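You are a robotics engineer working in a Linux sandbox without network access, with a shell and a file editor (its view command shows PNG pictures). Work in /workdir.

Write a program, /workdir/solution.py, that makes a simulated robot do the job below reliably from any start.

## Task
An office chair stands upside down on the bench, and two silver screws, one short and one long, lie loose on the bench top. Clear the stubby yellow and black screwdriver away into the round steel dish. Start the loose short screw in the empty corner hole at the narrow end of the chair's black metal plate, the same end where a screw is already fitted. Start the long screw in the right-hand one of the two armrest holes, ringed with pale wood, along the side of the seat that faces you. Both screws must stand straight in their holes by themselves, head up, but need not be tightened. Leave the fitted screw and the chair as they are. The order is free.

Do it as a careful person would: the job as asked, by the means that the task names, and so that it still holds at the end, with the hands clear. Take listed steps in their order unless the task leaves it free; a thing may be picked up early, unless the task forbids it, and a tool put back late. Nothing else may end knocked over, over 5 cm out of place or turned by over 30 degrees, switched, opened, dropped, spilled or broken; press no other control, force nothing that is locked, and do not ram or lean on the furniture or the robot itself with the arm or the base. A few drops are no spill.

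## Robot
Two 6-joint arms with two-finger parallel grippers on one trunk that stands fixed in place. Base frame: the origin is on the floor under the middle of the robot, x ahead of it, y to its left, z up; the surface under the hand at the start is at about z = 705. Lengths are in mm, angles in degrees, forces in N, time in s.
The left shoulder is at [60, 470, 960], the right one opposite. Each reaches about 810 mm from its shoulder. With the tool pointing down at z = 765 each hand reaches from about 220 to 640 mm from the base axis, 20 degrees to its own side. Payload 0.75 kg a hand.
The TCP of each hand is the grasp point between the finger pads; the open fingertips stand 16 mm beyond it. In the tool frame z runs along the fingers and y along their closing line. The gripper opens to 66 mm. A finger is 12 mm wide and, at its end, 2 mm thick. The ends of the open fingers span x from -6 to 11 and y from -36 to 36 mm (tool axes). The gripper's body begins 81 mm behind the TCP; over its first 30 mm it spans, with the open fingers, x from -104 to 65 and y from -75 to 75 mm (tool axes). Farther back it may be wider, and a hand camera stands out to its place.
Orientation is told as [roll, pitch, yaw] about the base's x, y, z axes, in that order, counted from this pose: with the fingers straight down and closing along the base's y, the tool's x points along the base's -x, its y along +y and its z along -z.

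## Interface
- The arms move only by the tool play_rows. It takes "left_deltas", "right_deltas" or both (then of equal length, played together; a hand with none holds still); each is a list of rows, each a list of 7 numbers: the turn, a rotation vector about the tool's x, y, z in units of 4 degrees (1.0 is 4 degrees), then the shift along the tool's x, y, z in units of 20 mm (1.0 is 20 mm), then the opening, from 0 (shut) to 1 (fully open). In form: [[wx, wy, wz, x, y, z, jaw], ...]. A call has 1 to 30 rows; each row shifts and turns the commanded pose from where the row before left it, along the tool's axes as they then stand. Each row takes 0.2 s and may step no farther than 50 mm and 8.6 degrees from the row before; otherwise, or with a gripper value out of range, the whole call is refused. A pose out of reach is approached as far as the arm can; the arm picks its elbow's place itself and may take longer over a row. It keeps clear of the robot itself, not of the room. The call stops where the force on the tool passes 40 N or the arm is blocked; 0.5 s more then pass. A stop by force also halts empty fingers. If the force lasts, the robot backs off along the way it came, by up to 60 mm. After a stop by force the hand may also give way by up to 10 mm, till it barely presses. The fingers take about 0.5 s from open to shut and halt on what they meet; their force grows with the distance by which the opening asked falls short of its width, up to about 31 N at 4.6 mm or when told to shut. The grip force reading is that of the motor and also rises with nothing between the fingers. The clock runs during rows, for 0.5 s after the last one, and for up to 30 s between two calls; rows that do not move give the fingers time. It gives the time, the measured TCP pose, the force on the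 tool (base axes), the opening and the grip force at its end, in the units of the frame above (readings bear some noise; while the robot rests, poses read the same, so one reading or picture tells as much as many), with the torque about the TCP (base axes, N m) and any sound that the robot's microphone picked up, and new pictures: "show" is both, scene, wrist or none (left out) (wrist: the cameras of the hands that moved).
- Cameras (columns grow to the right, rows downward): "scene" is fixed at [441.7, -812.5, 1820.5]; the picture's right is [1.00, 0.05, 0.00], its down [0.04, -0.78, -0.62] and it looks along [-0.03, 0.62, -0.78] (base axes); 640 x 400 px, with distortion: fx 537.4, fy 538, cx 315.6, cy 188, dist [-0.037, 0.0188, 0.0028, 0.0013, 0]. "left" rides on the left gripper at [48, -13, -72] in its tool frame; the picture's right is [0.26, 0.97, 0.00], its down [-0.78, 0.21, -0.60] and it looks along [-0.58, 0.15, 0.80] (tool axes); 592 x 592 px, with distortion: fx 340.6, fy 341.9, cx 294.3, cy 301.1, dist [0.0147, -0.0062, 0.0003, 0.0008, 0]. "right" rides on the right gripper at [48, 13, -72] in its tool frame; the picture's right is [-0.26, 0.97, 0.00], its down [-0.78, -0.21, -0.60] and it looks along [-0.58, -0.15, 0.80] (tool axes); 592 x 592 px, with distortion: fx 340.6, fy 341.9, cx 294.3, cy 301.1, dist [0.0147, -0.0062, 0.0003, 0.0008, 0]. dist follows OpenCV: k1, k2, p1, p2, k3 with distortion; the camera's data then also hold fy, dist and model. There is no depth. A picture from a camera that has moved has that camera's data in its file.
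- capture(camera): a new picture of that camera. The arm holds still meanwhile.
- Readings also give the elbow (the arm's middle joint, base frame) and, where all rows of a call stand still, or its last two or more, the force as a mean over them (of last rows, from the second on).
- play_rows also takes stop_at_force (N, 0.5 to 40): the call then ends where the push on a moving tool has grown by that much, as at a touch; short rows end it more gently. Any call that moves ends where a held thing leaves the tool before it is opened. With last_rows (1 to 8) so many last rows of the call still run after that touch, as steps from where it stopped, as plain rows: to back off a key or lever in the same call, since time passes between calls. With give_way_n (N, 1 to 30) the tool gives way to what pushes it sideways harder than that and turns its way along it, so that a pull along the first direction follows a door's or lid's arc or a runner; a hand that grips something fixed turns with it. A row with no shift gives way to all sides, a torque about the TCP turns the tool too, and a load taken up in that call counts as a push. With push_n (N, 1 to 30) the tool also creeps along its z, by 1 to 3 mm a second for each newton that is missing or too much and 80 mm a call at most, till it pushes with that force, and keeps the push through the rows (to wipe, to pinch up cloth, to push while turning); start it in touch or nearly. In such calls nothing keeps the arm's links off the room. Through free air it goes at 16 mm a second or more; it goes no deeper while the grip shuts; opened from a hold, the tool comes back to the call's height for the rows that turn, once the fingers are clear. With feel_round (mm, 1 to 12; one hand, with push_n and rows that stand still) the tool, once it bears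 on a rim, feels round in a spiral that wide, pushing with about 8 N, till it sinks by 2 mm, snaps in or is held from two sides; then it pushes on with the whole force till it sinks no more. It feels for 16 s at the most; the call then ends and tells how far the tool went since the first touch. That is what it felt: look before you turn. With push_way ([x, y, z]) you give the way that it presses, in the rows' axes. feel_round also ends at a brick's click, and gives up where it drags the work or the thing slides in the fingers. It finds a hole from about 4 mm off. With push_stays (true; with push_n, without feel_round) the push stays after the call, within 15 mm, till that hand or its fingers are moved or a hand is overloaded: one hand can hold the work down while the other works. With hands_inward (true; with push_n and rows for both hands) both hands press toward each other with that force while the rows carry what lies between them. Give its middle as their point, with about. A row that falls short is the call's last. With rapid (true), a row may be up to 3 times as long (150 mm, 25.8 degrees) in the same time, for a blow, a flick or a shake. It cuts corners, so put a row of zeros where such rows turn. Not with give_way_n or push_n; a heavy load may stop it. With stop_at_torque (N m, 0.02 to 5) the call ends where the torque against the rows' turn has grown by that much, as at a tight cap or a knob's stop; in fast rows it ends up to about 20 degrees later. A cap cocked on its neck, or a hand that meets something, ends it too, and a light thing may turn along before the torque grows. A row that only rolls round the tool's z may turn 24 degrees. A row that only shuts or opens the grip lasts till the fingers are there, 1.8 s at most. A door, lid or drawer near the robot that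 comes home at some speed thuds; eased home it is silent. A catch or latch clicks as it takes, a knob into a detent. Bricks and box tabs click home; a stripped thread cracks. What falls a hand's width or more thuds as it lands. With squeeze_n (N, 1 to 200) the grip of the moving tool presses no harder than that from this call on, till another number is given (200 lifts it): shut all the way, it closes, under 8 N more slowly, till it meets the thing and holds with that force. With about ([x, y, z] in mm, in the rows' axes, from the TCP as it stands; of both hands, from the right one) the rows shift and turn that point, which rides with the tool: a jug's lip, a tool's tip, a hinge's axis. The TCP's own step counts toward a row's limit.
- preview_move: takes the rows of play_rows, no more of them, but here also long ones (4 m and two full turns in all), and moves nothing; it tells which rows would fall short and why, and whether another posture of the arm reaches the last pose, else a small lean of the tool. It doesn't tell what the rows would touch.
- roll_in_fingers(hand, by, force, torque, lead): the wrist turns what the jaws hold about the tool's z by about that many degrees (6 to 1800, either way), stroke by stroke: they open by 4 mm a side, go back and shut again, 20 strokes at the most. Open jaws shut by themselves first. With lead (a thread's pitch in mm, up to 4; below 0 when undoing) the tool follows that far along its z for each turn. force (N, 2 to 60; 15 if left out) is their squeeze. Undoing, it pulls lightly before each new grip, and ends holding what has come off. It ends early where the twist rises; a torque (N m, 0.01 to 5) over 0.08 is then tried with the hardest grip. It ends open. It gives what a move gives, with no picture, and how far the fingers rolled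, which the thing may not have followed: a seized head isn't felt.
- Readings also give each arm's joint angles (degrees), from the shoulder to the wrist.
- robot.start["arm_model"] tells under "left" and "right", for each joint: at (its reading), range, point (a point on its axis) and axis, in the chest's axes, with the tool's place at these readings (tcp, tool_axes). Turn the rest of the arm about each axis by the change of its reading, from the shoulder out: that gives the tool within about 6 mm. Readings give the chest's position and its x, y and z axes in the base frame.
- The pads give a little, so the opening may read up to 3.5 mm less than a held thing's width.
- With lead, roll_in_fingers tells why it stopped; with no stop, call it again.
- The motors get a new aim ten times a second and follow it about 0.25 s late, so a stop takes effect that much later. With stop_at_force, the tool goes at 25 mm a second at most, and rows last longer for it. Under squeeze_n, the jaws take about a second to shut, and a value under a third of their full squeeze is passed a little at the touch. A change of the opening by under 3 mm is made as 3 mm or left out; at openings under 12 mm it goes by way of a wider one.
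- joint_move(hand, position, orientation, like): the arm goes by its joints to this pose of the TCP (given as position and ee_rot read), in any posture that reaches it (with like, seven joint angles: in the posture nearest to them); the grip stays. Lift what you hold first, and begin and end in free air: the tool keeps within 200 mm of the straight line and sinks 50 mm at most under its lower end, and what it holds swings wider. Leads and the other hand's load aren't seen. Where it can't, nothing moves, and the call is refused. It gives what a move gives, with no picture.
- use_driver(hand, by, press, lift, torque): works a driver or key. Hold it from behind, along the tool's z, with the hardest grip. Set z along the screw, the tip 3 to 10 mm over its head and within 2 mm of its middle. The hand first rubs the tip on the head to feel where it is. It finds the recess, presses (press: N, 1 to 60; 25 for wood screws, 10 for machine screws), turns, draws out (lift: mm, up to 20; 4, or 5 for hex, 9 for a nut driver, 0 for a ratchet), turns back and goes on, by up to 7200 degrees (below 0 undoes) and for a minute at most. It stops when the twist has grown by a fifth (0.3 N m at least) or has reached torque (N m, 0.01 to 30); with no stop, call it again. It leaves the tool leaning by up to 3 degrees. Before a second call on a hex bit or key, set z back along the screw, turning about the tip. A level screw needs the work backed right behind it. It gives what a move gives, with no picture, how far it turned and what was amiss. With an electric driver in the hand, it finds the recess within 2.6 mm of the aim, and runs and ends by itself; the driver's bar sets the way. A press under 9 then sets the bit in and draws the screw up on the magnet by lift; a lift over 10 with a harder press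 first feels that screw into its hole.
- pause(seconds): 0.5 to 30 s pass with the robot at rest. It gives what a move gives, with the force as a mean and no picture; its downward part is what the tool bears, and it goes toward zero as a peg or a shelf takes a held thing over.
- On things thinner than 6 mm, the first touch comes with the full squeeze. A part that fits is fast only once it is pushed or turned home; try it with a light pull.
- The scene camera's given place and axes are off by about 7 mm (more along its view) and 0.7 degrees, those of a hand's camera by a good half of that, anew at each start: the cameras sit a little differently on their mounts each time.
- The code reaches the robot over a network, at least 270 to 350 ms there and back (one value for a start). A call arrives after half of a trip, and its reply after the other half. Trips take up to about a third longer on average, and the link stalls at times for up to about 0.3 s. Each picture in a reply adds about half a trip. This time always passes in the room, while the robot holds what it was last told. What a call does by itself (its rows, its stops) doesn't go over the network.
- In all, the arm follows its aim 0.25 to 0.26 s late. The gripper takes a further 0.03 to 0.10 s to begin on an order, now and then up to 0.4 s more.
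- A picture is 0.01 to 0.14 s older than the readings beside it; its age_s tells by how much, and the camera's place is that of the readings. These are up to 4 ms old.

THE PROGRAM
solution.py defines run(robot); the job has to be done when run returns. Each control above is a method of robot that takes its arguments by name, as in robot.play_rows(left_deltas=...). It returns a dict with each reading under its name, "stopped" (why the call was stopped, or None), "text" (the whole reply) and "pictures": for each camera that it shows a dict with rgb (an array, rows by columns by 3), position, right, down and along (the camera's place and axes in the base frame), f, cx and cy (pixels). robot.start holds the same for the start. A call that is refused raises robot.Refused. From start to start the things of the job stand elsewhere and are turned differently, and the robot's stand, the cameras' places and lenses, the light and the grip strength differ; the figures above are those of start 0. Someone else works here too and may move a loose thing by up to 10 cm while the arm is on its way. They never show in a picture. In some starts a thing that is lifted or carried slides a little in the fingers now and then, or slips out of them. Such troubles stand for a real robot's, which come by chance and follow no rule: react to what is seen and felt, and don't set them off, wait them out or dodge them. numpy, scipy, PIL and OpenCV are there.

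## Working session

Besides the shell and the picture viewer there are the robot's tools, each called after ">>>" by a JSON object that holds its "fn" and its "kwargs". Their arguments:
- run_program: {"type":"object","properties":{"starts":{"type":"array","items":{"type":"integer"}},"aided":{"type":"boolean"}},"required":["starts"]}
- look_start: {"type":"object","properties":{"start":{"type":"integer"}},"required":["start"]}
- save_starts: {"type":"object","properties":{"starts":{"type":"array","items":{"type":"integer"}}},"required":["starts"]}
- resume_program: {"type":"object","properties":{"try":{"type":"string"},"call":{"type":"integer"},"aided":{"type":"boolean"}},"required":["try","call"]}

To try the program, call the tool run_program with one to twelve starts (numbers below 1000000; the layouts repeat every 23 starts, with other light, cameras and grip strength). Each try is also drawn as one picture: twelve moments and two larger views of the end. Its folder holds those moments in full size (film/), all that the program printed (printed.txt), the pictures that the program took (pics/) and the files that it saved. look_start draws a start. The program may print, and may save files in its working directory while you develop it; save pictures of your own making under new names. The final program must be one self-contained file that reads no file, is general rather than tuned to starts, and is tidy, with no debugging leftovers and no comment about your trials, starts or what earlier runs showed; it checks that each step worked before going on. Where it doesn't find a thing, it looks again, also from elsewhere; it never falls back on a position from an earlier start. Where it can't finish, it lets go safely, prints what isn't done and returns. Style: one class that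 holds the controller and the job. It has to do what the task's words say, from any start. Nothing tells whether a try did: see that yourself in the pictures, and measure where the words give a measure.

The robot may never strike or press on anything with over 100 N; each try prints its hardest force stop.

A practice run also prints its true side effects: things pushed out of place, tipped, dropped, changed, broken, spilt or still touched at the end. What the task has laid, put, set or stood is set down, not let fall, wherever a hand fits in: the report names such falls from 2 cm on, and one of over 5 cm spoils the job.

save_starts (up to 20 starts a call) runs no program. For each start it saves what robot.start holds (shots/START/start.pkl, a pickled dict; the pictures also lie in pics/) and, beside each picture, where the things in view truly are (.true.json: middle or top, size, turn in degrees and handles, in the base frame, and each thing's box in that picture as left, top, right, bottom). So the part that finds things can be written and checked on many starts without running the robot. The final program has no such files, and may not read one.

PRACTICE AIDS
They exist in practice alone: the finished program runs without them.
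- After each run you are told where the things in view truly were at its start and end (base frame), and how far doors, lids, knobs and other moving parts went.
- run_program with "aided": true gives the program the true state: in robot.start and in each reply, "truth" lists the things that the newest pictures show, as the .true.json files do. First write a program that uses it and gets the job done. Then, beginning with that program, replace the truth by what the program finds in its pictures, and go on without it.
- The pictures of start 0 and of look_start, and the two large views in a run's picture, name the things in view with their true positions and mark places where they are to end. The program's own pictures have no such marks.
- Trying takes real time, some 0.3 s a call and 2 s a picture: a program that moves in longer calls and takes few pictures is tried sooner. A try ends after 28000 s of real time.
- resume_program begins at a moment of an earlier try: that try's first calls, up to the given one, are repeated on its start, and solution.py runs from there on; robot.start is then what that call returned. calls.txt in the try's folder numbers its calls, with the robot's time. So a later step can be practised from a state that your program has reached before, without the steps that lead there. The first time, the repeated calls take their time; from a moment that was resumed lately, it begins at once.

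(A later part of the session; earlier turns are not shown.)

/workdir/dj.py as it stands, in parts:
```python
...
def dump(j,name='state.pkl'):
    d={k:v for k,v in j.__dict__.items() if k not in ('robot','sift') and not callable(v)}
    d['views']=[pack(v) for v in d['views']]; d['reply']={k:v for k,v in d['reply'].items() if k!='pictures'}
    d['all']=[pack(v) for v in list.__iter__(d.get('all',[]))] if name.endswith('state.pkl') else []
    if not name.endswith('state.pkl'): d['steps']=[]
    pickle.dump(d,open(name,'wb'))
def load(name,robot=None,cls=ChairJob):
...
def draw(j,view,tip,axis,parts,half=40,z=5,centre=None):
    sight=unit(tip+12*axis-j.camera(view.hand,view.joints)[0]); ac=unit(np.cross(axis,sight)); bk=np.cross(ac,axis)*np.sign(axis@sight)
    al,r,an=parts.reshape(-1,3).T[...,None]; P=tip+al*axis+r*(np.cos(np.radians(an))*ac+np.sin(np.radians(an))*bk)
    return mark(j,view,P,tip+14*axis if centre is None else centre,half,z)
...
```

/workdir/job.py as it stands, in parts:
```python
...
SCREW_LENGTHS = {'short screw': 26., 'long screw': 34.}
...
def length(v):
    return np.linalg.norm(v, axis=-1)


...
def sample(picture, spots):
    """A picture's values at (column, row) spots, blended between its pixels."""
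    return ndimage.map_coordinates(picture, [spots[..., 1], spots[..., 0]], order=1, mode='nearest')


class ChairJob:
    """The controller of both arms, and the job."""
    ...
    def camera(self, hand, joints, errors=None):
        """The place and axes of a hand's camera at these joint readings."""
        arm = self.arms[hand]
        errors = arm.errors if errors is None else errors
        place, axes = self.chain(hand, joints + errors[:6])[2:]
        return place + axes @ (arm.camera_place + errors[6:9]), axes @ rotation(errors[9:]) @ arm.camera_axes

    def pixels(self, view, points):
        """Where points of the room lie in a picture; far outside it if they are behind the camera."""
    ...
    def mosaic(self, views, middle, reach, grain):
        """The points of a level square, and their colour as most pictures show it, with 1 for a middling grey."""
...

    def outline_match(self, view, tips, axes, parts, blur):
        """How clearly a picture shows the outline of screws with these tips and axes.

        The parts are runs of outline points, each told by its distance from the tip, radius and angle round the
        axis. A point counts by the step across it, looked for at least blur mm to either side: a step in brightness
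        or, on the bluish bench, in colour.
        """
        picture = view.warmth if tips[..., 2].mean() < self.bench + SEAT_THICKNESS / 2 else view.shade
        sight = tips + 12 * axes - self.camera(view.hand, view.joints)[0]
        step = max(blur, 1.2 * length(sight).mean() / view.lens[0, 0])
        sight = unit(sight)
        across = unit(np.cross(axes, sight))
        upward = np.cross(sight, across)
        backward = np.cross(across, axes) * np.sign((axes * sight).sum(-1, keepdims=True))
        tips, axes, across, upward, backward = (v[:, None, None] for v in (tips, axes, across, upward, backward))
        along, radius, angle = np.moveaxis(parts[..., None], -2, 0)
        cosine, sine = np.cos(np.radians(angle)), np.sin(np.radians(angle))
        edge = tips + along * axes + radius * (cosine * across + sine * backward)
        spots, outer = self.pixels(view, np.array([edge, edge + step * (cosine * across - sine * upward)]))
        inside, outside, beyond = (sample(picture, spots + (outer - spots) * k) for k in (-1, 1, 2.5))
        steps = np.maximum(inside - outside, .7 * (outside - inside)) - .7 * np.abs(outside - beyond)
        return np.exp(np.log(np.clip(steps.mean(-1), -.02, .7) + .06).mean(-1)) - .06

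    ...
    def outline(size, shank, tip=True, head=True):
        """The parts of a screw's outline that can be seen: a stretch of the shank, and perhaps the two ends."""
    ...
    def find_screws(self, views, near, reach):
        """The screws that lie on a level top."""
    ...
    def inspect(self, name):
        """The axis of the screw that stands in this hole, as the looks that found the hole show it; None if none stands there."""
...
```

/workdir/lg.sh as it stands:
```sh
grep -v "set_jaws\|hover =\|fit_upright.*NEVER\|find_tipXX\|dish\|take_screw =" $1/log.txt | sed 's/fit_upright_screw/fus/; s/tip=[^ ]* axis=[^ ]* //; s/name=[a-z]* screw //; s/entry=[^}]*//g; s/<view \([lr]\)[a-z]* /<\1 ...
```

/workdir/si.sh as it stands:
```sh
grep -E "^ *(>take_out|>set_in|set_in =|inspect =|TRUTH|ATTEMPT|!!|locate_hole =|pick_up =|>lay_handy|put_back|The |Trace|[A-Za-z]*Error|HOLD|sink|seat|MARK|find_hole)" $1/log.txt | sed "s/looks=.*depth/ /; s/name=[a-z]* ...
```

>>> {"fn": "run_program", "kwargs": {"starts": [1,13,7,6], "aided": true}}

```text
start 1: the program ran to its end; ended at 633 s after 255 calls; force stops 1, the hardest at 40 N; side effects: none; picture: runs/059_start1/film.png
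truly, at the start (base frame, mm): stubby screwdriver middle [465.0, -56.0, 801.0], turned -17.0 degrees; screw dish middle [264.0, -156.0, 718.0], turned -110.0 degrees; short screw middle [314.0, 169.0, 710.0], turned 0.0 degrees; near left plate hole top [591.0, 80.0, 780.0], turned -102.0 degrees; long screw middle [285.0, 86.0, 710.0], turned -90.0 degrees; near right armrest hole top [460.0, -65.0, 780.0], turned -102.0 degrees; castor middle [349.0, -2.0, 1167.0], turned -102.0 degrees; castor socket middle [518.0, -296.0, 1135.0], turned to 0.0 degrees (shut 0.0, open 360.0); gas lift middle [650.0, -27.0, 1061.0], slid to -0.0 (shut -100.0, open 0.0); five-star base middle [650.0, -27.0, 1120.0], turned to -0.0 degrees (shut 0.0, open 360.0); tension knob middle [650.0, -101.0, 852.0], turned to 360.0 degrees (shut 0.0, open 1440.0)
truly, at the end (base frame, mm): screw dish middle [264.0, -156.0, 718.0], turned -110.0 degrees; short screw middle [314.0, 169.0, 710.0], turned 0.0 degrees; near left plate hole top [591.0, 80.0, 780.0], turned -102.0 degrees; long screw middle [285.0, 86.0, 710.0], turned -90.0 degrees; near right armrest hole top [460.0, -65.0, 780.0], turned -102.0 degrees; lint roller middle [585.0, -571.0, 731.0], turned -86.0 degrees; sponge middle [675.0, -540.0, 721.0]; sticky roll middle [589.0, -622.0, 731.0], turned to 0.0 degrees (shut 0.0, open 360.0); castor middle [804.0, -498.0, 728.0], turned -10.0 degrees; castor middle [812.0, -590.0, 728.0], turned 15.0 degrees; castor middle [349.0, -2.0, 1167.0], turned -102.0 degrees; castor socket middle [518.0, -296.0, 1135.0], turned to 0.0 degrees (shut 0.0, open 360.0); tension knob middle [650.0, -101.0, 852.0], turned to 360.0 degrees (shut 0.0, open 1440.0)
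truly, parts that move: castor socket turns from 0 (shut) to 360 (open) degrees: 0 at the start, 0 to 0 on the way, 0 at the end; gas lift slides from -100 (shut) to 0 (open) mm: -0 at the start, -0 to -0 on the way, -0 at the end; five-star base turns from 0 (shut) to 360 (open) degrees: -0 at the start, -0 to -0 on the way, -0 at the end; tension knob turns from 0 (shut) to 1440 (open) degrees: 360 at the start, 360 to 360 on the way, 360 at the end; tilt housing turns from 0 (shut) to 12 (open) degrees: -0 at the start, -0 to -0 on the way, -0 at the end; height lever turns from 0 (shut) to 12 (open) degrees: -0 at the start, -0 to -0 on the way, -0 at the end; sticky roll turns from 0 (shut) to 360 (open) degrees: 0 at the start, 0 to 0 on the way, 0 at the end
604 s

start 13: the program ran to its end; ended at 1327 s after 705 calls; force stops 0; side effects: none; picture: runs/059_start13/film.png
truly, at the start (base frame, mm): stubby screwdriver middle [465.0, -156.0, 801.0], turned -17.0 degrees; screw dish middle [256.0, -169.0, 718.0], turned 76.0 degrees; short screw middle [314.0, 69.0, 710.0], turned 0.0 degrees; near left plate hole top [591.0, -20.0, 780.0], turned -102.0 degrees; long screw middle [285.0, -14.0, 710.0], turned -90.0 degrees; near right armrest hole top [460.0, -165.0, 780.0], turned -102.0 degrees; castor middle [349.0, -102.0, 1167.0], turned -102.0 degrees; castor socket middle [518.0, -396.0, 1135.0], turned to 0.0 degrees (shut 0.0, open 360.0); gas lift middle [650.0, -127.0, 1061.0], slid to -0.0 (shut -100.0, open 0.0); five-star base middle [650.0, -127.0, 1120.0], turned to -0.0 degrees (shut 0.0, open 360.0); castor middle [595.0, 151.0, 1167.0], turned -102.0 degrees; tension knob middle [650.0, -201.0, 852.0], turned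 to 360.0 degrees (shut 0.0, open 1440.0); tilt housing middle [650.0, -134.0, 840.0], turned to -0.0 degrees (shut 0.0, open 12.0); red screwdriver middle [644.0, 43.0, 800.0], turned 174.0 degrees; tilt mechanism middle [650.0, -121.0, 803.0], turned -90.0 degrees; chair seat middle [668.0, -113.0, 745.0], turned -102.0 degrees
truly, at the end (base frame, mm): stubby screwdriver middle [250.0, -164.0, 726.0], turned -149.0 degrees; screw dish middle [256.0, -169.0, 718.0], turned 76.0 degrees; short screw middle [582.0, -15.0, 801.0], turned 121.0 degrees; near left plate hole top [591.0, -20.0, 780.0], turned -102.0 degrees; long screw middle [285.0, -14.0, 710.0], turned -90.0 degrees; near right armrest hole top [460.0, -165.0, 780.0], turned -102.0 degrees; tension knob middle [650.0, -201.0, 852.0], turned to 360.0 degrees (shut 0.0, open 1440.0); tilt housing middle [650.0, -134.0, 840.0], turned to -0.0 degrees (shut 0.0, open 12.0); tilt mechanism middle [650.0, -121.0, 803.0], turned -90.0 degrees; chair seat middle [668.0, -113.0, 745.0], turned -102.0 degrees; gas lift middle [650.0, -127.0, 1061.0], slid to -0.1 (shut -100.0, open 0.0); height lever middle [747.0, -102.0, 845.0], turned to -0.0 degrees (shut 0.0, open 12.0); short screw middle [709.0, -20.0, 779.0], turned -82.0 degrees; castor middle [349.0, -102.0, 1167.0], turned -102.0 degrees; five-star base middle [650.0, -127.0, 1120.0], turned to -0.0 degrees (shut 0.0, open 360.0); red screwdriver middle [644.0, 43.0, 800.0], turned 174.0 degrees
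truly, parts that move: castor socket turns from 0 (shut) to 360 (open) degrees: 0 at the start, 0 to 0 on the way, 0 at the end; gas lift slides from -100 (shut) to 0 (open) mm: -0 at the start, -0.1 to -0 on the way, -0.1 at the end; five-star base turns from 0 (shut) to 360 (open) degrees: -0 at the start, -0 to -0 on the way, -0 at the end; tension knob turns from 0 (shut) to 1440 (open) degrees: 360 at the start, 360 to 360 on the way, 360 at the end; tilt housing turns from 0 (shut) to 12 (open) degrees: -0 at the start, -0 to -0 on the way, -0 at the end; height lever turns from 0 (shut) to 12 (open) degrees: -0 at the start, -0 to -0 on the way, -0 at the end
1326 s

start 7: the program ran to its end; ended at 2075 s after 1322 calls; force stops 0; side effects: none; picture: runs/059_start7/film.png
truly, at the start (base frame, mm): stubby screwdriver middle [515.0, -56.0, 801.0], turned -17.0 degrees; screw dish middle [310.0, -176.0, 718.0], turned -98.0 degrees; short screw middle [364.0, 169.0, 710.0], turned 0.0 degrees; near left plate hole top [641.0, 80.0, 780.0], turned -102.0 degrees; long screw middle [335.0, 86.0, 710.0], turned -90.0 degrees; near right armrest hole top [510.0, -65.0, 780.0], turned -102.0 degrees; castor middle [399.0, -2.0, 1167.0], turned -102.0 degrees; castor socket middle [567.0, -296.0, 1135.0], turned to 0.0 degrees (shut 0.0, open 360.0); gas lift middle [700.0, -27.0, 1061.0], slid to -0.0 (shut -100.0, open 0.0); castor middle [645.0, 251.0, 1167.0], turned -102.0 degrees; five-star base middle [700.0, -27.0, 1120.0], turned to -0.0 degrees (shut 0.0, open 360.0); tension knob middle [700.0, -101.0, 852.0], turned to 360.0 degrees (shut 0.0, open 1440.0); tilt housing middle [700.0, -34.0, 840.0], turned to -0.0 degrees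 (shut 0.0, open 12.0)
truly, at the end (base frame, mm): stubby screwdriver middle [316.0, -164.0, 726.0], turned 150.0 degrees; screw dish middle [311.0, -174.0, 718.0], turned -98.0 degrees; short screw middle [364.0, 169.0, 710.0], turned 0.0 degrees; near left plate hole top [641.0, 80.0, 780.0], turned -102.0 degrees; long screw middle [508.0, -68.0, 796.0], turned -128.0 degrees; near right armrest hole top [510.0, -65.0, 780.0], turned -102.0 degrees; tension knob middle [700.0, -101.0, 852.0], turned to 360.0 degrees (shut 0.0, open 1440.0); tilt housing middle [700.0, -34.0, 840.0], turned to -0.0 degrees (shut 0.0, open 12.0); tilt mechanism middle [700.0, -21.0, 803.0], turned -90.0 degrees; chair seat middle [718.0, -13.0, 745.0], turned -102.0 degrees; gas lift middle [700.0, -27.0, 1061.0], slid to -0.3 (shut -100.0, open 0.0); height lever middle [797.0, -2.0, 845.0], turned to -0.0 degrees (shut 0.0, open 12.0); five-star base middle [700.0, -27.0, 1120.0], turned to -0.0 degrees (shut 0.0, open 360.0); short screw middle [759.0, 80.0, 779.0], turned -82.0 degrees; castor middle [399.0, -2.0, 1167.0], turned -102.0 degrees; castor socket middle [567.0, -296.0, 1135.0], turned to 0.0 degrees (shut 0.0, open 360.0)
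truly, parts that move: castor socket turns from 0 (shut) to 360 (open) degrees: 0 at the start, 0 to 0 on the way, 0 at the end; gas lift slides from -100 (shut) to 0 (open) mm: -0 at the start, -0.3 to -0 on the way, -0.3 at the end; five-star base turns from 0 (shut) to 360 (open) degrees: -0 at the start, -0 to -0 on the way, -0 at the end; tension knob turns from 0 (shut) to 1440 (open) degrees: 360 at the start, 360 to 360 on the way, 360 at the end; tilt housing turns from 0 (shut) to 12 (open) degrees: -0 at the start, -0 to -0 on the way, -0 at the end; height lever turns from 0 (shut) to 12 (open) degrees: -0 at the start, -0 to -0 on the way, -0 at the end
2110 s

start 6: the program ran to its end; ended at 1925 s after 1304 calls; force stops 0; side effects: none; picture: runs/059_start6/film.png
truly, at the start (base frame, mm): stubby screwdriver middle [465.0, -106.0, 801.0], turned -17.0 degrees; screw dish middle [238.0, -198.0, 718.0], turned -152.0 degrees; short screw middle [314.0, 119.0, 710.0], turned 0.0 degrees; near left plate hole top [591.0, 30.0, 780.0], turned -102.0 degrees; long screw middle [285.0, 36.0, 710.0], turned -90.0 degrees; near right armrest hole top [460.0, -115.0, 780.0], turned -102.0 degrees; castor socket middle [518.0, -346.0, 1135.0], turned to 0.0 degrees (shut 0.0, open 360.0); tension knob middle [650.0, -151.0, 852.0], turned to 360.0 degrees (shut 0.0, open 1440.0); gas lift middle [650.0, -77.0, 1061.0], slid to -0.0 (shut -100.0, open 0.0); five-star base middle [650.0, -77.0, 1120.0], turned to -0.0 degrees (shut 0.0, open 360.0); tilt housing middle [650.0, -84.0, 840.0], turned to -0.0 degrees (shut 0.0, open 12.0); tilt mechanism middle [650.0, -71.0, 803.0], turned -90.0 degrees; red screwdriver middle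 [644.0, 93.0, 800.0], turned 174.0 degrees; chair seat middle [668.0, -63.0, 745.0], turned -102.0 degrees; short screw middle [709.0, 30.0, 779.0], turned -82.0 degrees; height lever middle [747.0, -52.0, 845.0], turned to -0.0 degrees (shut 0.0, open 12.0)
truly, at the end (base frame, mm): stubby screwdriver middle [236.0, -211.0, 726.0], turned -46.0 degrees; screw dish middle [238.0, -198.0, 718.0], turned -152.0 degrees; short screw middle [314.0, 119.0, 710.0], turned 0.0 degrees; near left plate hole top [591.0, 30.0, 780.0], turned -102.0 degrees; long screw middle [459.0, -116.0, 797.0], turned -126.0 degrees; near right armrest hole top [460.0, -115.0, 780.0], turned -102.0 degrees; tension knob middle [650.0, -151.0, 852.0], turned to 360.0 degrees (shut 0.0, open 1440.0); tilt housing middle [650.0, -84.0, 840.0], turned to -0.0 degrees (shut 0.0, open 12.0); tilt mechanism middle [650.0, -71.0, 803.0], turned -90.0 degrees; chair seat middle [668.0, -63.0, 745.0], turned -102.0 degrees; gas lift middle [650.0, -77.0, 1061.0], slid to -0.2 (shut -100.0, open 0.0); five-star base middle [650.0, -77.0, 1120.0], turned to -0.0 degrees (shut 0.0, open 360.0); height lever middle [747.0, -52.0, 845.0], turned to -0.0 degrees (shut 0.0, open 12.0); castor middle [349.0, -52.0, 1167.0], turned -102.0 degrees; short screw middle [709.0, 30.0, 779.0], turned -82.0 degrees; castor socket middle [517.0, -346.0, 1135.0], turned to 0.0 degrees (shut 0.0, open 360.0)
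truly, parts that move: castor socket turns from 0 (shut) to 360 (open) degrees: 0 at the start, 0 to 0 on the way, 0 at the end; tension knob turns from 0 (shut) to 1440 (open) degrees: 360 at the start, 360 to 360 on the way, 360 at the end; gas lift slides from -100 (shut) to 0 (open) mm: -0 at the start, -0.2 to -0 on the way, -0.2 at the end; five-star base turns from 0 (shut) to 360 (open) degrees: -0 at the start, -0 to -0 on the way, -0 at the end; tilt housing turns from 0 (shut) to 12 (open) degrees: -0 at the start, -0 to -0 on the way, -0 at the end; height lever turns from 0 (shut) to 12 (open) degrees: -0 at the start, -0 to -0 on the way, -0 at the end
1915 s
```

```bash
cd /workdir; cat > rl.sh <<'E'
grep -E "^ *(>take_out|set_in =|inspect =|TRUTH|ERR|!!|pick_up =|>lay_handy|put_back|Trace|[A-Za-z]*Error|REL|NAME|take_out =)" $1/log.txt | sed "s/name=[a-z]* screw //; s/'[a-z]* screw', //; s/take_out = .*\(None\|}\)\] @/take_out \1 @/; s/grip=.*}//" | tr -s ' ' | cut -c1-${2:-100}
E
for r in 1 13; do echo == $r; sh rl.sh runs/059_start$r; done
```

```text
== 1
 pick_up = {name=screwdriver @71 35s
NAME short screw
 >lay_handy @170
 !!STOP stopped in row 2 (right hand): the force on the tool passed its limit at 40 N (the readings 
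 pick_up = None @194 34s
ERR the short screw was not found
== 13
 pick_up = {name=screwdriver @68 35s
NAME short screw
 pick_up = { @143 33s
set_in = False @351 348s
put_back = None @377 33s
 pick_up = { @413 35s
set_in = False @428 19s
put_back = None @449 31s
 pick_up = { @484 35s
set_in = True @583 147s
REL A in head [0.7,-0.,18.6] tip [0.1,-0.2,-5.4] ([582.0, -14.0, 801.0], 1)
REL A eased head [1.,-0.2,18.8] tip [0.4,-0.4,-5.2] ([582.0, -15.0, 801.0], 1)
REL A open head [0.2,-0.2,17.6] tip [-0.5,-0.5,-6.3] ([582.0, -15.0, 801.0], 0)
inspect = None @602 20s
TRUTH [([582.0, -15.0, 801.0], 0)]
 pick_up = None @669 43s
inspect = None @677 27s
TRUTH [([582.0, -15.0, 801.0], 0)]
 pick_up = None @690 14s
inspect = None @697 24s
TRUTH [([582.0, -15.0, 801.0], 0)]
 >lay_handy @705
ERR no hand can move the short screw
```

```bash
cd /workdir; for r in 7 6; do echo == $r; sh rl.sh runs/059_start$r; done
```

```text
== 7
 pick_up = {name=screwdriver @64 34s
NAME long screw
 >lay_handy @111
 pick_up = { @139 43s
 pick_up = { @195 29s
set_in = True @284 143s
REL A in head [-0.1,1.,29.2] tip [-0.3,0.9,-2.8] ([509.0, -65.0, 799.0], 1)
REL A eased head [-1.1,1.2,27.3] tip [-1.4,1.2,-4.7] ([509.0, -66.0, 797.0], 1)
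REL A open head [-1.2,1.2,27.] tip [-1.6,1.1,-5.] ([509.0, -66.0, 797.0], 1)
inspect = [-0.09,-0.05,0.99] @303 20s
TRUTH [([509.0, -66.0, 797.0], 1)]
>take_out long screw @303
take_out } @330 31s
set_in = True @437 140s
REL B in head [-0.6,0.5,29.] tip [-1.,0.7,-3.] ([510.0, -65.0, 798.0], 3)
REL B eased head [-2.2,0.9,26.7] tip [-2.8,1.3,-5.3] ([509.0, -65.0, 797.0], 0)
REL B open head [-2.2,1.,26.6] tip [-3.,1.3,-5.4] ([509.0, -65.0, 797.0], 0)
inspect = [0.,0.03,1.] @462 18s
TRUTH [([509.0, -65.0, 797.0], 0)]
>take_out long screw @462
take_out } @486 29s
set_in = True @562 107s
REL C in head [-0.8,0.2,27.7] tip [-1.5,0.2,-4.3] ([510.0, -66.0, 797.0], 3)
REL C eased head [-1.7,0.8,25.2] tip [-2.6,1.,-6.8] ([509.0, -67.0, 797.0], 5)
REL C open head [-1.4,0.8,25.3] tip [-2.3,0.8,-6.7] ([509.0, -67.0, 797.0], 6)
inspect = [-0.05,-0.09,0.99] @583 19s
TRUTH [([509.0, -67.0, 797.0], 6)]
>take_out long screw @583
take_out } @606 30s
set_in = True @685 109s
REL A in head [-0.7,0.5,29.5] tip [-0.6,0.5,-2.5] ([510.0, -66.0, 799.0], 2)
REL A eased head [-0.8,0.6,29.] tip [-0.8,0.7,-3.] ([509.0, -66.0, 799.0], 2)
REL A open head [-0.9,0.7,28.8] tip [-0.8,0.7,-3.2] ([509.0, -66.0, 797.0], 3)
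inspect = [-0.03,-0.07,1.] @704 19s
TRUTH [([509.0, -66.0, 797.0], 3)]
>take_out long screw @704
take_out } @732 34s
set_in = True @796 100s
REL B in head [-0.8,0.5,29.3] tip [-1.1,1.,-2.7] ([510.0, -65.0, 799.0], 1)
REL B eased head [-2.6,1.3,26.4] tip [-3.3,1.9,-5.6] ([509.0, -66.0, 797.0], 6)
REL B open head [-2.7,1.5,26.1] tip [-3.3,2.,-5.9] ([508.0, -68.0, 796.0], 14)
inspect = [-0.09,-0.2,0.98] @821 22s
TRUTH [([508.0, -68.0, 796.0], 14)]
>take_out long screw @821
take_out } @850 44s
set_in = True @912 83s
REL C in head [0.9,0.9,29.7] tip [-0.,1.1,-2.3] ([509.0, -65.0, 799.0], 1)
REL C eased head [-2.5,1.2,24.6] tip [-4.1,1.7,-7.4] ([509.0, -67.0, 797.0], 6)
REL C open head [-2.4,1.1,24.6] tip [-3.9,1.5,-7.4] ([508.0, -67.0, 797.0], 8)
inspect = [-0.09,-0.09,0.99] @937 15s
TRUTH [([508.0, -67.0, 797.0], 8)]
>take_out long screw @937
take_out } @955 21s
set_in = True @1037 90s
REL A in head [-1.3,0.9,28.9] tip [-1.2,0.9,-3.1] ([509.0, -66.0, 798.0], 0)
REL A eased head [-1.6,0.6,28.2] tip [-1.6,0.9,-3.8] ([509.0, -65.0, 798.0], 0)
REL A open head [-1.5,0.9,27.7] tip [-1.4,1.1,-4.3] ([509.0, -66.0, 797.0], 4)
inspect = [-0.04,-0.08,1.] @1056 16s
TRUTH [([509.0, -66.0, 797.0], 4)]
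>take_out long screw @1056
take_out } @1077 23s
set_in = True @1175 149s
REL B in head [0.6,0.7,29.1] tip [0.2,0.7,-2.9] ([510.0, -65.0, 799.0], 2)
REL B eased head [-2.1,0.8,25.8] tip [-3.,1.1,-6.2] ([509.0, -66.0, 797.0], 3)
REL B open head [-2.3,0.9,25.6] tip [-3.2,1.,-6.4] ([509.0, -67.0, 797.0], 5)
inspect = [-0.04,-0.08,1.] @1200 21s
TRUTH [([509.0, -67.0, 797.0], 5)]
>take_out long screw @1200
take_out } @1229 34s
set_in = True @1306 130s
REL C in head [0.3,1.,29.6] tip [0.2,1.1,-2.4] ([509.0, -66.0, 798.0], 0)
REL C eased head [-1.2,1.,27.] tip [-1.6,1.3,-5.] ([509.0, -65.0, 797.0], 2)
REL C open head [-1.2,1.2,26.7] tip [-1.7,1.4,-5.3] ([508.0, -68.0, 796.0], 14)
== 6
 pick_up = {name=screwdriver @67 36s
NAME long screw
 >lay_handy @114
 pick_up = { @143 43s
 pick_up = { @202 38s
set_in = True @275 119s
REL A in head [0.2,0.6,29.1] tip [-0.8,0.6,-2.8] ([459.0, -116.0, 799.0], 1)
REL A eased head [0.5,0.6,28.8] tip [-0.5,0.5,-3.2] ([459.0, -115.0, 799.0], 1)
REL A open head [0.3,1.,28.2] tip [-0.8,1.,-3.7] ([459.0, -116.0, 797.0], 4)
inspect = [-0.05,0.03,1.] @294 18s
TRUTH [([459.0, -116.0, 797.0], 4)]
>take_out long screw @294
take_out } @319 24s
set_in = True @387 87s
REL B in head [-1.2,1.,29.5] tip [-1.9,0.8,-2.5] ([459.0, -116.0, 799.0], 4)
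REL B eased head [-2.4,1.8,27.1] tip [-3.4,1.6,-4.9] ([458.0, -117.0, 797.0], 9)
REL B open head [-2.1,1.4,27.3] tip [-3.,1.1,-4.7] ([458.0, -117.0, 797.0], 9)
inspect = [-0.11,-0.03,0.99] @410 16s
TRUTH [([458.0, -117.0, 797.0], 9)]
>take_out long screw @410
take_out } @431 22s
set_in = True @511 102s
REL C in head [-0.7,1.1,29.6] tip [-0.4,0.6,-2.4] ([459.0, -116.0, 799.0], 3)
REL C eased head [-1.1,1.2,28.6] tip [-0.9,0.6,-3.4] ([459.0, -116.0, 798.0], 4)
REL C open head [-1.6,1.4,27.8] tip [-1.4,1.,-4.2] ([459.0, -117.0, 797.0], 6)
inspect = [-0.06,-0.08,0.99] @530 16s
TRUTH [([459.0, -117.0, 797.0], 6)]
>take_out long screw @530
take_out } @553 26s
set_in = True @631 111s
REL A in head [0.8,0.1,29.6] tip [-0.2,0.4,-2.3] ([460.0, -115.0, 799.0], 2)
REL A eased head [0.1,0.4,28.2] tip [-1.,0.9,-3.8] ([460.0, -115.0, 798.0], 2)
REL A open head [0.,0.3,27.9] tip [-1.1,0.9,-4.1] ([464.0, -112.0, 796.0], 19)
inspect = [0.24,0.18,0.95] @650 18s
TRUTH [([464.0, -112.0, 796.0], 19)]
>take_out long screw @650
take_out } @675 27s
set_in = True @741 93s
REL B in head [0.6,0.7,29.7] tip [-0.1,0.5,-2.3] ([459.0, -115.0, 800.0], 0)
REL B eased head [-1.2,0.6,27.3] tip [-2.4,0.4,-4.6] ([459.0, -116.0, 797.0], 4)
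REL B open head [-1.7,1.1,26.5] tip [-3.,0.9,-5.5] ([457.0, -116.0, 797.0], 10)
inspect = [-0.17,-0.04,0.98] @766 18s
TRUTH [([457.0, -116.0, 797.0], 10)]
>take_out long screw @766
take_out } @785 24s
set_in = True @877 138s
REL C in head [-0.1,0.8,29.3] tip [-0.7,1.1,-2.7] ([459.0, -115.0, 799.0], 1)
REL C eased head [-2.,1.5,26.1] tip [-3.1,1.9,-5.9] ([459.0, -116.0, 797.0], 2)
REL C open head [-2.2,1.6,25.9] tip [-3.2,2.,-6.1] ([459.0, -116.0, 797.0], 1)
inspect = [-0.12,0.02,0.99] @902 16s
TRUTH [([459.0, -116.0, 797.0], 1)]
>take_out long screw @902
take_out } @926 27s
set_in = True @1047 141s
REL A in head [-1.,0.1,29.7] tip [-1.7,0.3,-2.3] ([459.0, -117.0, 799.0], 5)
REL A eased head [-1.4,0.5,28.1] tip [-2.3,0.8,-3.8] ([459.0, -117.0, 798.0], 6)
REL A open head [-1.8,0.7,27.7] tip [-2.7,0.9,-4.2] ([459.0, -117.0, 797.0], 8)
inspect = [-0.06,-0.11,0.99] @1066 13s
TRUTH [([459.0, -117.0, 797.0], 8)]
>take_out long screw @1066
take_out } @1098 23s
set_in = True @1170 77s
REL B in head [-0.1,0.4,29.7] tip [-0.4,0.6,-2.3] ([459.0, -115.0, 800.0], 0)
REL B eased head [-1.4,0.9,27.8] tip [-1.9,1.2,-4.2] ([459.0, -116.0, 798.0], 2)
REL B open head [-3.3,1.6,25.8] tip [-4.2,2.1,-6.2] ([459.0, -116.0, 797.0], 4)
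inspect = [-0.05,-0.06,1.] @1191 17s
TRUTH [([459.0, -116.0, 797.0], 4)]
>take_out long screw @1191
take_out } @1215 33s
set_in = True @1286 101s
REL C in head [-1.2,0.4,28.8] tip [-1.7,0.8,-3.2] ([459.0, -116.0, 798.0], 1)
REL C eased head [-2.1,0.7,26.7] tip [-2.7,1.2,-5.2] ([459.0, -116.0, 797.0], 2)
REL C open head [-2.,1.8,26.7] tip [-2.6,2.4,-5.3] ([459.0, -116.0, 797.0], 4)
```

```bash
cd /workdir; sh lg.sh runs/059_start1 190 | sed -n 1,75p
```

```text
 calibrate = None @29 0s
 find[screwdriver, [<l0>, <r1>, <l2>, <l3>,..]] = [{name=screwdriver place=[428.5,-61.3,785.] heading=352 score=4.00 grip=[428.5,-61.3,800.5]}] @35 1s
survey = None @35 95s
>clear_driver @35
 >locate screwdriver @37
 find[screwdriver, [<r17>]] = [{name=screwdriver place=[448.,-44.8,785.] heading=328 score=4.49 grip=[448.,-44.8,800.5]}] @39 0s
 locate = {name=screwdriver place=[448.,-44.8,785.] heading=328 score=4.49 grip=[448.,-44.8,800.5]} @39 4s
 plan_transfer = [{hand=right place=[443.9,-44.8,808.4] cost=3.03 }, {hand=right place=[269.8,-172.9,733.7] cost=0.00 }] @39 0s
 >pick_up @39
 see_again = {name=screwdriver place=[445.,-46.3,785.] heading=324 score=4.88 grip=[445.,-46.3,800.5]} @43 2s
 sink[[440.9,-46.,808.4]] = [441.5,-45.5,807.1] @68 21s
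 come_down[[440.9,-46.,808.4]] = [441.5,-45.5,807.1] @68 22s
 straddle = {name=screwdriver place=[445.,-46.3,785.] heading=324 score=4.88 grip=[445.,-46.3,800.5]} @68 24s
 pick_up = {name=screwdriver grip=[3.3,0.,6.7] measured=False} @71 35s
 carry = True @74 10s
 sink[[269.8,-170.9,733.7]] = [268.2,-172.8,725.8] @119 58s
 come_down[[269.8,-170.9,733.7]] = [268.2,-172.8,725.8] @119 61s
 lay_down = None @122 66s
 >locate screwdriver @124
 find[screwdriver, [<r21>]] = [{name=screwdriver place=[269.7,-166.8,705.] heading=124 score=4.38 grip=[269.7,-166.8,720.5]}] @126 0s
 locate = {name=screwdriver place=[269.7,-166.8,705.] heading=124 score=4.38 grip=[269.7,-166.8,720.5]} @126 6s
clear_driver = None @126 143s
NAME short screw
>locate_hole short screw @126
 find_hole[<l22>] = {way=[0.48,-0.65,-0.59] place=[593.1,73.4,788.] score=1.36} @129 0s
 find_hole[<l23>] = {way=[0.79,0.1,-0.6] place=[594.1,75.2,788.] score=1.46} @131 0s
 find_hole[<r24>] = {way=[0.61,0.55,-0.57] place=[590.5,72.,788.] score=1.62} @135 0s
locate_hole = {place=[592.7,74.1,787.8] looks=[{way=[0.48,-0.65,-0.59] place=[592.8,73.8,788.3] score=1.36 hand=left posture=[27.9,34.5,83.1,36.9,34.3,-58.]}, {way=[0.79,0.1,-0.6] place=[593
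 plan_insertions = [{hand=left place=[589.8,80.1,813.2] cost=1.29 }] @135 0s
 >locate short screw @137
 find[short screw, [<r26>]] = [] @139 1s
 find[short screw, [<r27>]] = [] @141 0s
 find[short screw, [<r28>, <r29>, <r30>, <r31>,..]] = [{place=[457.9,-484.6,706.3] heading=111.36 score=0.32 grip=[461.9,-494.7,712.9]}] @167 4s
 find[short screw, [<r40>]] = [{place=[474.8,-469.,705.] heading=-14.69 score=0.23 grip=[464.3,-466.3,711.6]}] @170 0s
 locate = {place=[474.8,-469.,705.] heading=-14.69 score=0.23 grip=[464.3,-466.3,711.6]} @170 99s
 >lay_handy @170
 plan_transfer = [{hand=right place=[460.9,-465.4,721.] cost=1.50 }, {hand=right place=[263.8,-27.,721.] cost=7.35 }] @170 0s
 >pick_up @170
 see_again = {place=[476.,-477.2,705.] heading=-3.84 score=0.30 grip=[465.1,-476.5,711.6]} @175 1s
 !!STOP stopped in row 2 (right hand): the force on the tool passed its limit at 40 N (the readings are from after the stop); the commanded pose is now the measured one
 sink[[461.6,-476.2,721.]] = None @192 20s
 come_down[[461.6,-476.2,721.]] = None @192 21s
 straddle = None @192 23s
 pick_up = None @194 34s
 lay_handy = None @194 35s
 >locate short screw @196
 find[short screw, [<r43>]] = [] @199 1s
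 find[short screw, [<r44>]] = [] @202 0s
 find[short screw, [<r45>, <r46>, <r47>, <r48>,..]] = [] @228 10s
 find[short screw, [<l57>, <l58>, <l59>, <l60>,..]] = [{place=[459.6,-486.6,709.6] heading=112.87 score=0.25 grip=[463.8,-496.6,716.2]}, {name=short screw place=[632.4,-512.7,700.3] heading=
 find[short screw, [<r65>]] = [] @247 1s
 find[short screw, [<r66>]] = [] @249 0s
 find[short screw, [<r67>]] = [] @252 0s
 find[short screw, [<r68>]] = [] @255 0s
ERR the short screw was not found
```

```bash
cd /workdir; sh si.sh runs/059_start13 110 | sed -n 3,90p
```

```text
 sink[[265.8,-182.9,733.7]] = [263.7,-184.6,732.] @98 34s
 hole [594.5,-18.6,788.] score=1.62} @108 0s
 hole [593.7,-18.8,788.] score=1.44} @110 0s
 hole [592.3,-18.4,788.] score=1.64} @113 0s
locate_hole = {place=[593.3,-18.3,788.1] =8.00 stood=None} @113 30s
 sink[[308.1,52.9,719.7]] = [308.3,52.9,719.1] @139 15s
 pick_up = {grip=[2.3,-0.,11.4] measured=False axis=[-0.74,0.,-0.67] tip=[20.1,-0.,27.4]} @143 33s
MARK c145 call 145
>set_in @145
 HOLD [21.2,0.6,28.2] [-0.74,-0.02,-0.67] true tilt 3
 hole [595.5,-19.5,788.1] score=1.71} @158 0s
 sink[[590.3,-14.8,788.1]] = [591.8,-15.2,788.7] @182 37s
 HOLD [21.4,0.7,28.] [-0.75,-0.03,-0.66] true tilt 3
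 hole [594.8,-18.6,788.7] score=1.66} @196 0s
 sink[[594.8,-18.6,785.7]] = [595.4,-18.,785.7] @224 43s
 HOLD [21.9,0.5,27.4] [-0.77,-0.02,-0.64] true tilt 3
 hole [594.6,-18.8,788.7] score=1.41} @238 0s
 sink[[594.1,-18.3,785.7]] = [594.1,-17.6,785.7] @249 18s
 HOLD [21.3,0.7,28.] [-0.75,-0.03,-0.66] true tilt 1
 hole [594.6,-19.,788.7] score=1.74} @263 0s
 sink[[595.1,-19.4,785.7]] = [595.9,-19.6,785.5] @285 35s
 HOLD [19.8,1.1,29.6] [-0.69,-0.04,-0.73] true tilt 3
 hole [594.6,-19.,788.7] score=1.67} @299 0s
 HOLD [21.3,0.7,28.1] [-0.75,-0.03,-0.66] true tilt 9
 hole [594.6,-19.,788.7] score=1.55} @312 0s
 HOLD [19.7,1.1,29.7] [-0.68,-0.04,-0.73] true tilt 3
 hole [594.6,-18.6,788.7] score=1.61} @325 0s
 HOLD [21.2,0.7,28.1] [-0.75,-0.03,-0.66] true tilt 8
 hole [594.8,-19.,788.7] score=1.61} @338 0s
 HOLD [15.4,1.9,32.8] [-0.5,-0.08,-0.86] true tilt 3
set_in = False @351 348s
 sink[[308.3,52.9,719.1]] = [308.5,54.1,720.3] @374 22s
put_back = None @377 33s
 sink[[309.5,57.8,719.7]] = [309.9,58.7,719.1] @409 14s
 pick_up = {grip=[1.3,0.,10.6] measured=False axis=[-0.74,0.,-0.68] tip=[18.9,0.,26.8]} @413 35s
MARK c415 call 415
>set_in @415
 HOLD [18.9,0.,26.8] [-0.74,0.,-0.68] true tilt 1
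set_in = False @428 19s
 sink[[309.9,58.7,719.1]] = [312.1,58.2,719.4] @446 18s
put_back = None @449 31s
 sink[[311.4,58.3,719.7]] = [312.2,57.7,719.1] @480 12s
 pick_up = {grip=[2.4,-0.,11.3] measured=False axis=[-0.74,-0.,-0.67] tip=[20.1,0.,27.5]} @484 35s
MARK c486 call 486
>set_in @486
 HOLD [20.5,-0.7,28.] [-0.74,0.03,-0.67] true tilt 2
 hole [594.4,-18.4,788.7] score=1.69} @499 0s
 sink[[589.2,-13.7,788.7]] = [589.2,-12.7,794.3] @510 13s
 HOLD [18.,-0.,30.3] [-0.64,0.,-0.77] true tilt 0
 hole [584.8,-13.,794.3] score=1.52} @524 0s
 HOLD [20.3,-0.6,28.1] [-0.73,0.03,-0.68] true tilt 8
 hole [587.2,-14.2,794.3] score=1.35} @537 0s
 HOLD [20.6,-0.7,27.8] [-0.74,0.03,-0.67] true tilt 1
 hole [585.4,-13.,794.3] score=1.50} @550 0s
 sink[[585.4,-13.,791.3]] = [585.3,-13.2,788.9] @583 40s
set_in = True @583 147s
MARK c583 call 583
inspect = None @602 20s
TRUTH [([582.0, -15.0, 801.0], 0)]
 sink[[454.8,-186.9,799.7]] = [456.1,-186.3,800.5] @664 24s
 pick_up = None @669 43s
inspect = None @677 27s
TRUTH [([582.0, -15.0, 801.0], 0)]
 pick_up = None @690 14s
inspect = None @697 24s
TRUTH [([582.0, -15.0, 801.0], 0)]
 >lay_handy @705
```

```bash
cd /workdir; cat > t60.py <<'E'
from dj import *
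j=load('runs/059_start1/state.pkl')
ims=[cv2.resize(j.all[i].rgb[...,::-1],(480,480)) for i in (40,41,26)]
pts,col=j.mosaic(j.views[:16],np.array([420,0,709.]),485,1.5)
m=np.uint8(np.clip(col[::-1,::-1,::-1]*90,0,255)); 
cv2.imwrite('v.png',np.vstack([np.hstack(ims),np.hstack([cv2.resize(m,(720,720)),cv2.resize(j.all[3].rgb[...,::-1],(720,720))])]))
print(j.last_seen,j.obstacles)
E
python3 t60.py
```

```text
{'dish': array([ 260., -156.,  705.]), 'screwdriver': array([ 269.68, -166.79,  705.  ]), 'short screw': array([ 474.8 , -469.02,  705.  ]), 'long screw': array([ 487.06, -480.66,  702.65])} {'dish': (array([ 260., -156.,  741.]), 69.0)}
```

View /workdir/v.png

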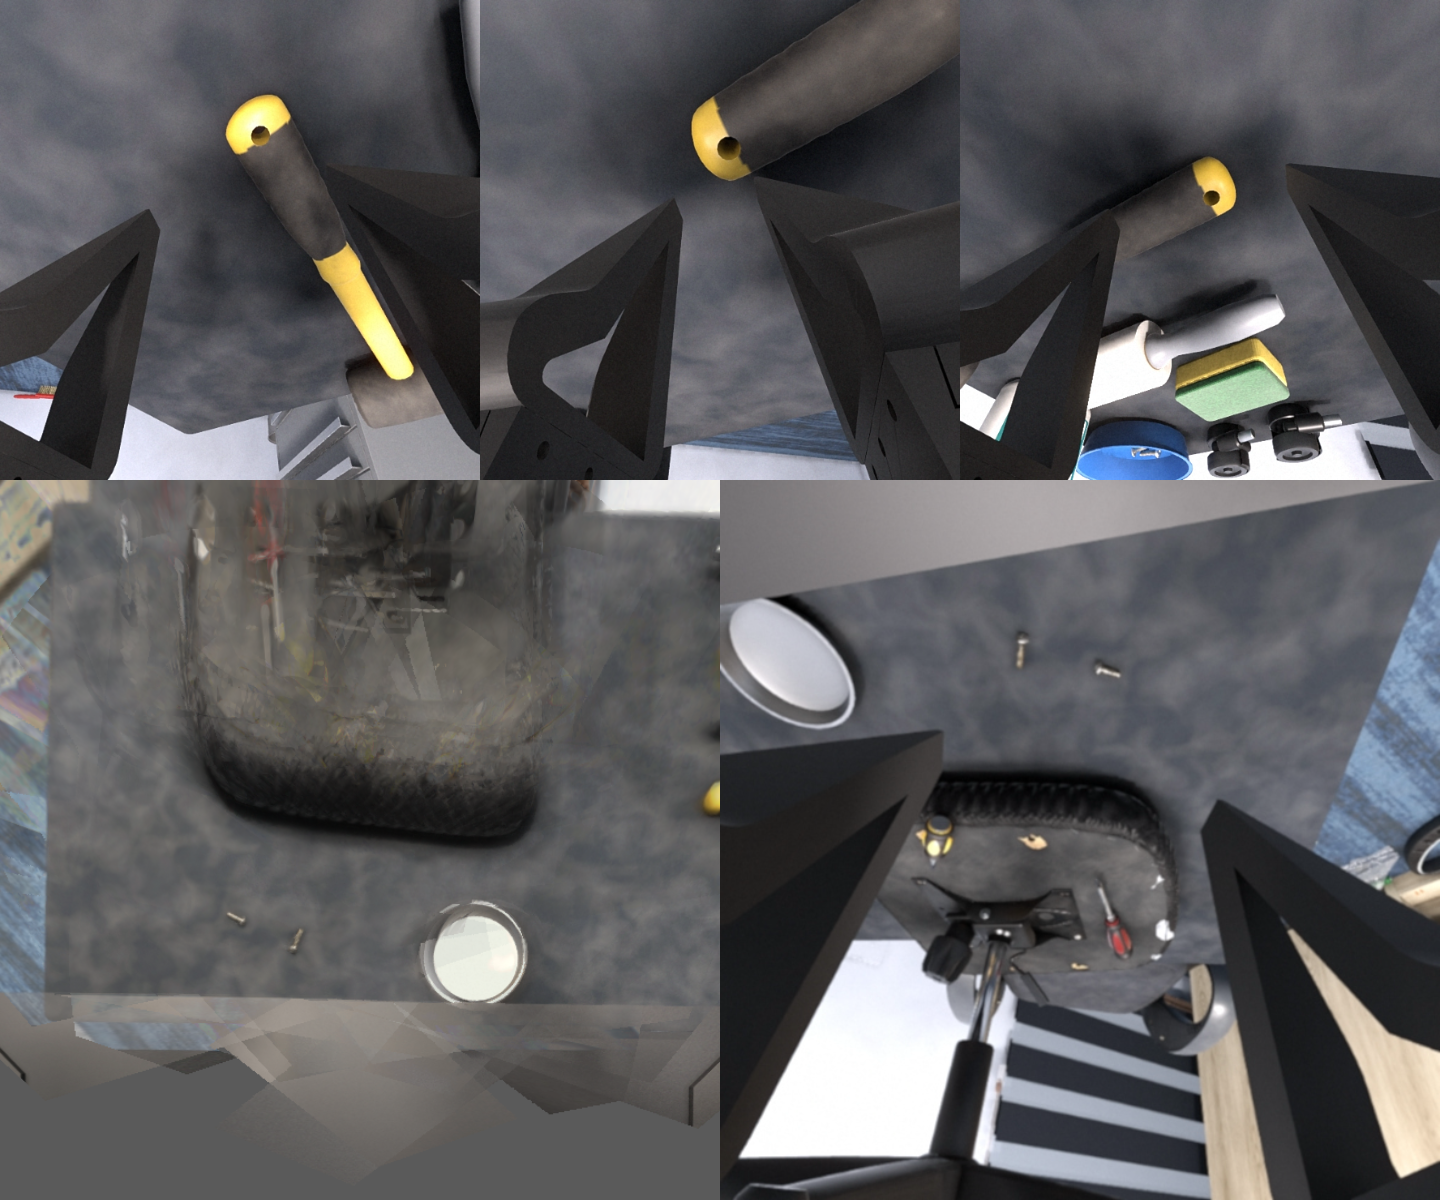

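```bash
cd /workdir; cat > t61.py <<'E'
# collects candidates (true and false) with the steps of every part
from dj import *
import glob,json
part=int(sys.argv[1])
out=[]
def steps_of(self,view,tips,axes,parts):
    import inspect
    return om(self,view,tips,axes,parts,0)
import inspect,textwrap
src=textwrap.dedent(inspect.getsource(ChairJob.outline_match)).replace('def outline_match','def om').rsplit('return',1)[0]+'return steps.mean(-1)\n'
exec(src)
def describe(j,views,s):
    size=SCREW_LENGTHS[s.name]
    P=np.mean([om(j,v,s.tip[None],s.axis[None],j.outline(size,(1.5,size-7)),0)[0] for v in views],0)
    B=[np.mean([om(j,v,s.tip[None],s.axis[None],j.outline(size,sh,False,False),0)[0] for v in views],0) for sh in ((-9,-2),(size+2,size+9))]
    pts=s.tip+np.linspace(2,size-2,12)[:,None]*s.axis
    col=np.mean([[sample(np.float32(v.rgb[...,c]),j.pixels(v,pts)).mean() for c in range(3)] for v in views],0)
    return P,np.array(B),col
files=sorted(glob.glob('runs/04[6]*/state.pkl')+glob.glob('runs/05[4-9]*/state.pkl'))
for f in files[part::2]:
    j=load(f); j.random=np.random.default_rng(0); j.obstacles={'dish':(j.last_seen['dish'],69)}
    if len(j.all)<30: continue
    fits=[]
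    of=ChairJob.fit_lying_screw
    def spy(name,views,near,*a):
        r=of(j,name,views,near,*a); fits.append((r,views)); return r
    j.fit_lying_screw=spy
    def collect(kind,truth):
        for a,b in zip(fits[::2],fits[1::2]):
            s,views=max(a,b,key=lambda x:x[0].score); o=min(a,b,key=lambda x:x[0].score)[0]
            t=[t for t in truth if t['name'] in SCREW_LENGTHS and t['tilt']>70 and length(np.array(t['centre'])-s.place)<22]
            im=draw(j,views[0],s.tip,s.axis,j.outline(SCREW_LENGTHS[s.name],(1.5,20))[:,::6],half=int(9000/length(j.camera(views[0].hand,views[0].joints)[0]-s.place)),z=2)
            out.append(Record(run=f.split('/')[1],kind=kind,true=t[0]['name'] if t else None,s=s,other=o.score,d=describe(j,views,s),im=cv2.resize(im,(160,160))))
        fits.clear()
    tr=[t for v in j.all[:16] for t in v.truth or []]
    j.find_screws(j.views[:16],np.array([420,0,705.]),450); collect('survey',tr)
    n=0
    for i in j.random.permutation(np.arange(16,len(j.all))):
        v=j.all[int(i)]
        if v.width<60: continue
        eye,ax=j.camera(v.hand,v.joints)
        if ax[2,2]>-.7 or eye[2]>1050: continue
        for level in 705.,785.:
            near=eye+ax[:,2]*(level-eye[2])/ax[2,2]
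            if eye[2]-level>60: j.find_screws([v],near,130)
        collect('close',v.truth or []); n+=1
        if n>=14: break
    print(f,len(out),flush=True)
pickle.dump(out,open('cand%d.pkl'%part,'wb'))
E
time (python3 t61.py 0 & python3 t61.py 1; wait)
```

```text
runs/046_start14/state.pkl 35
runs/046_start1/state.pkl 34
runs/046_start2/state.pkl 68
runs/046_start3/state.pkl 89
runs/046_start4/state.pkl 117
runs/046_start9/state.pkl 137
runs/054_start1/state.pkl 129
runs/055_start25/state.pkl 169
runs/055_start26/state.pkl 178
runs/055_start28/state.pkl 203
runs/055_start32/state.pkl 196
runs/059_start13/state.pkl 246
runs/059_start1/state.pkl 235
runs/059_start7/state.pkl 265
runs/059_start6/state.pkl 254
real	2m14.484s
user	4m7.484s
sys	0m9.510s
```

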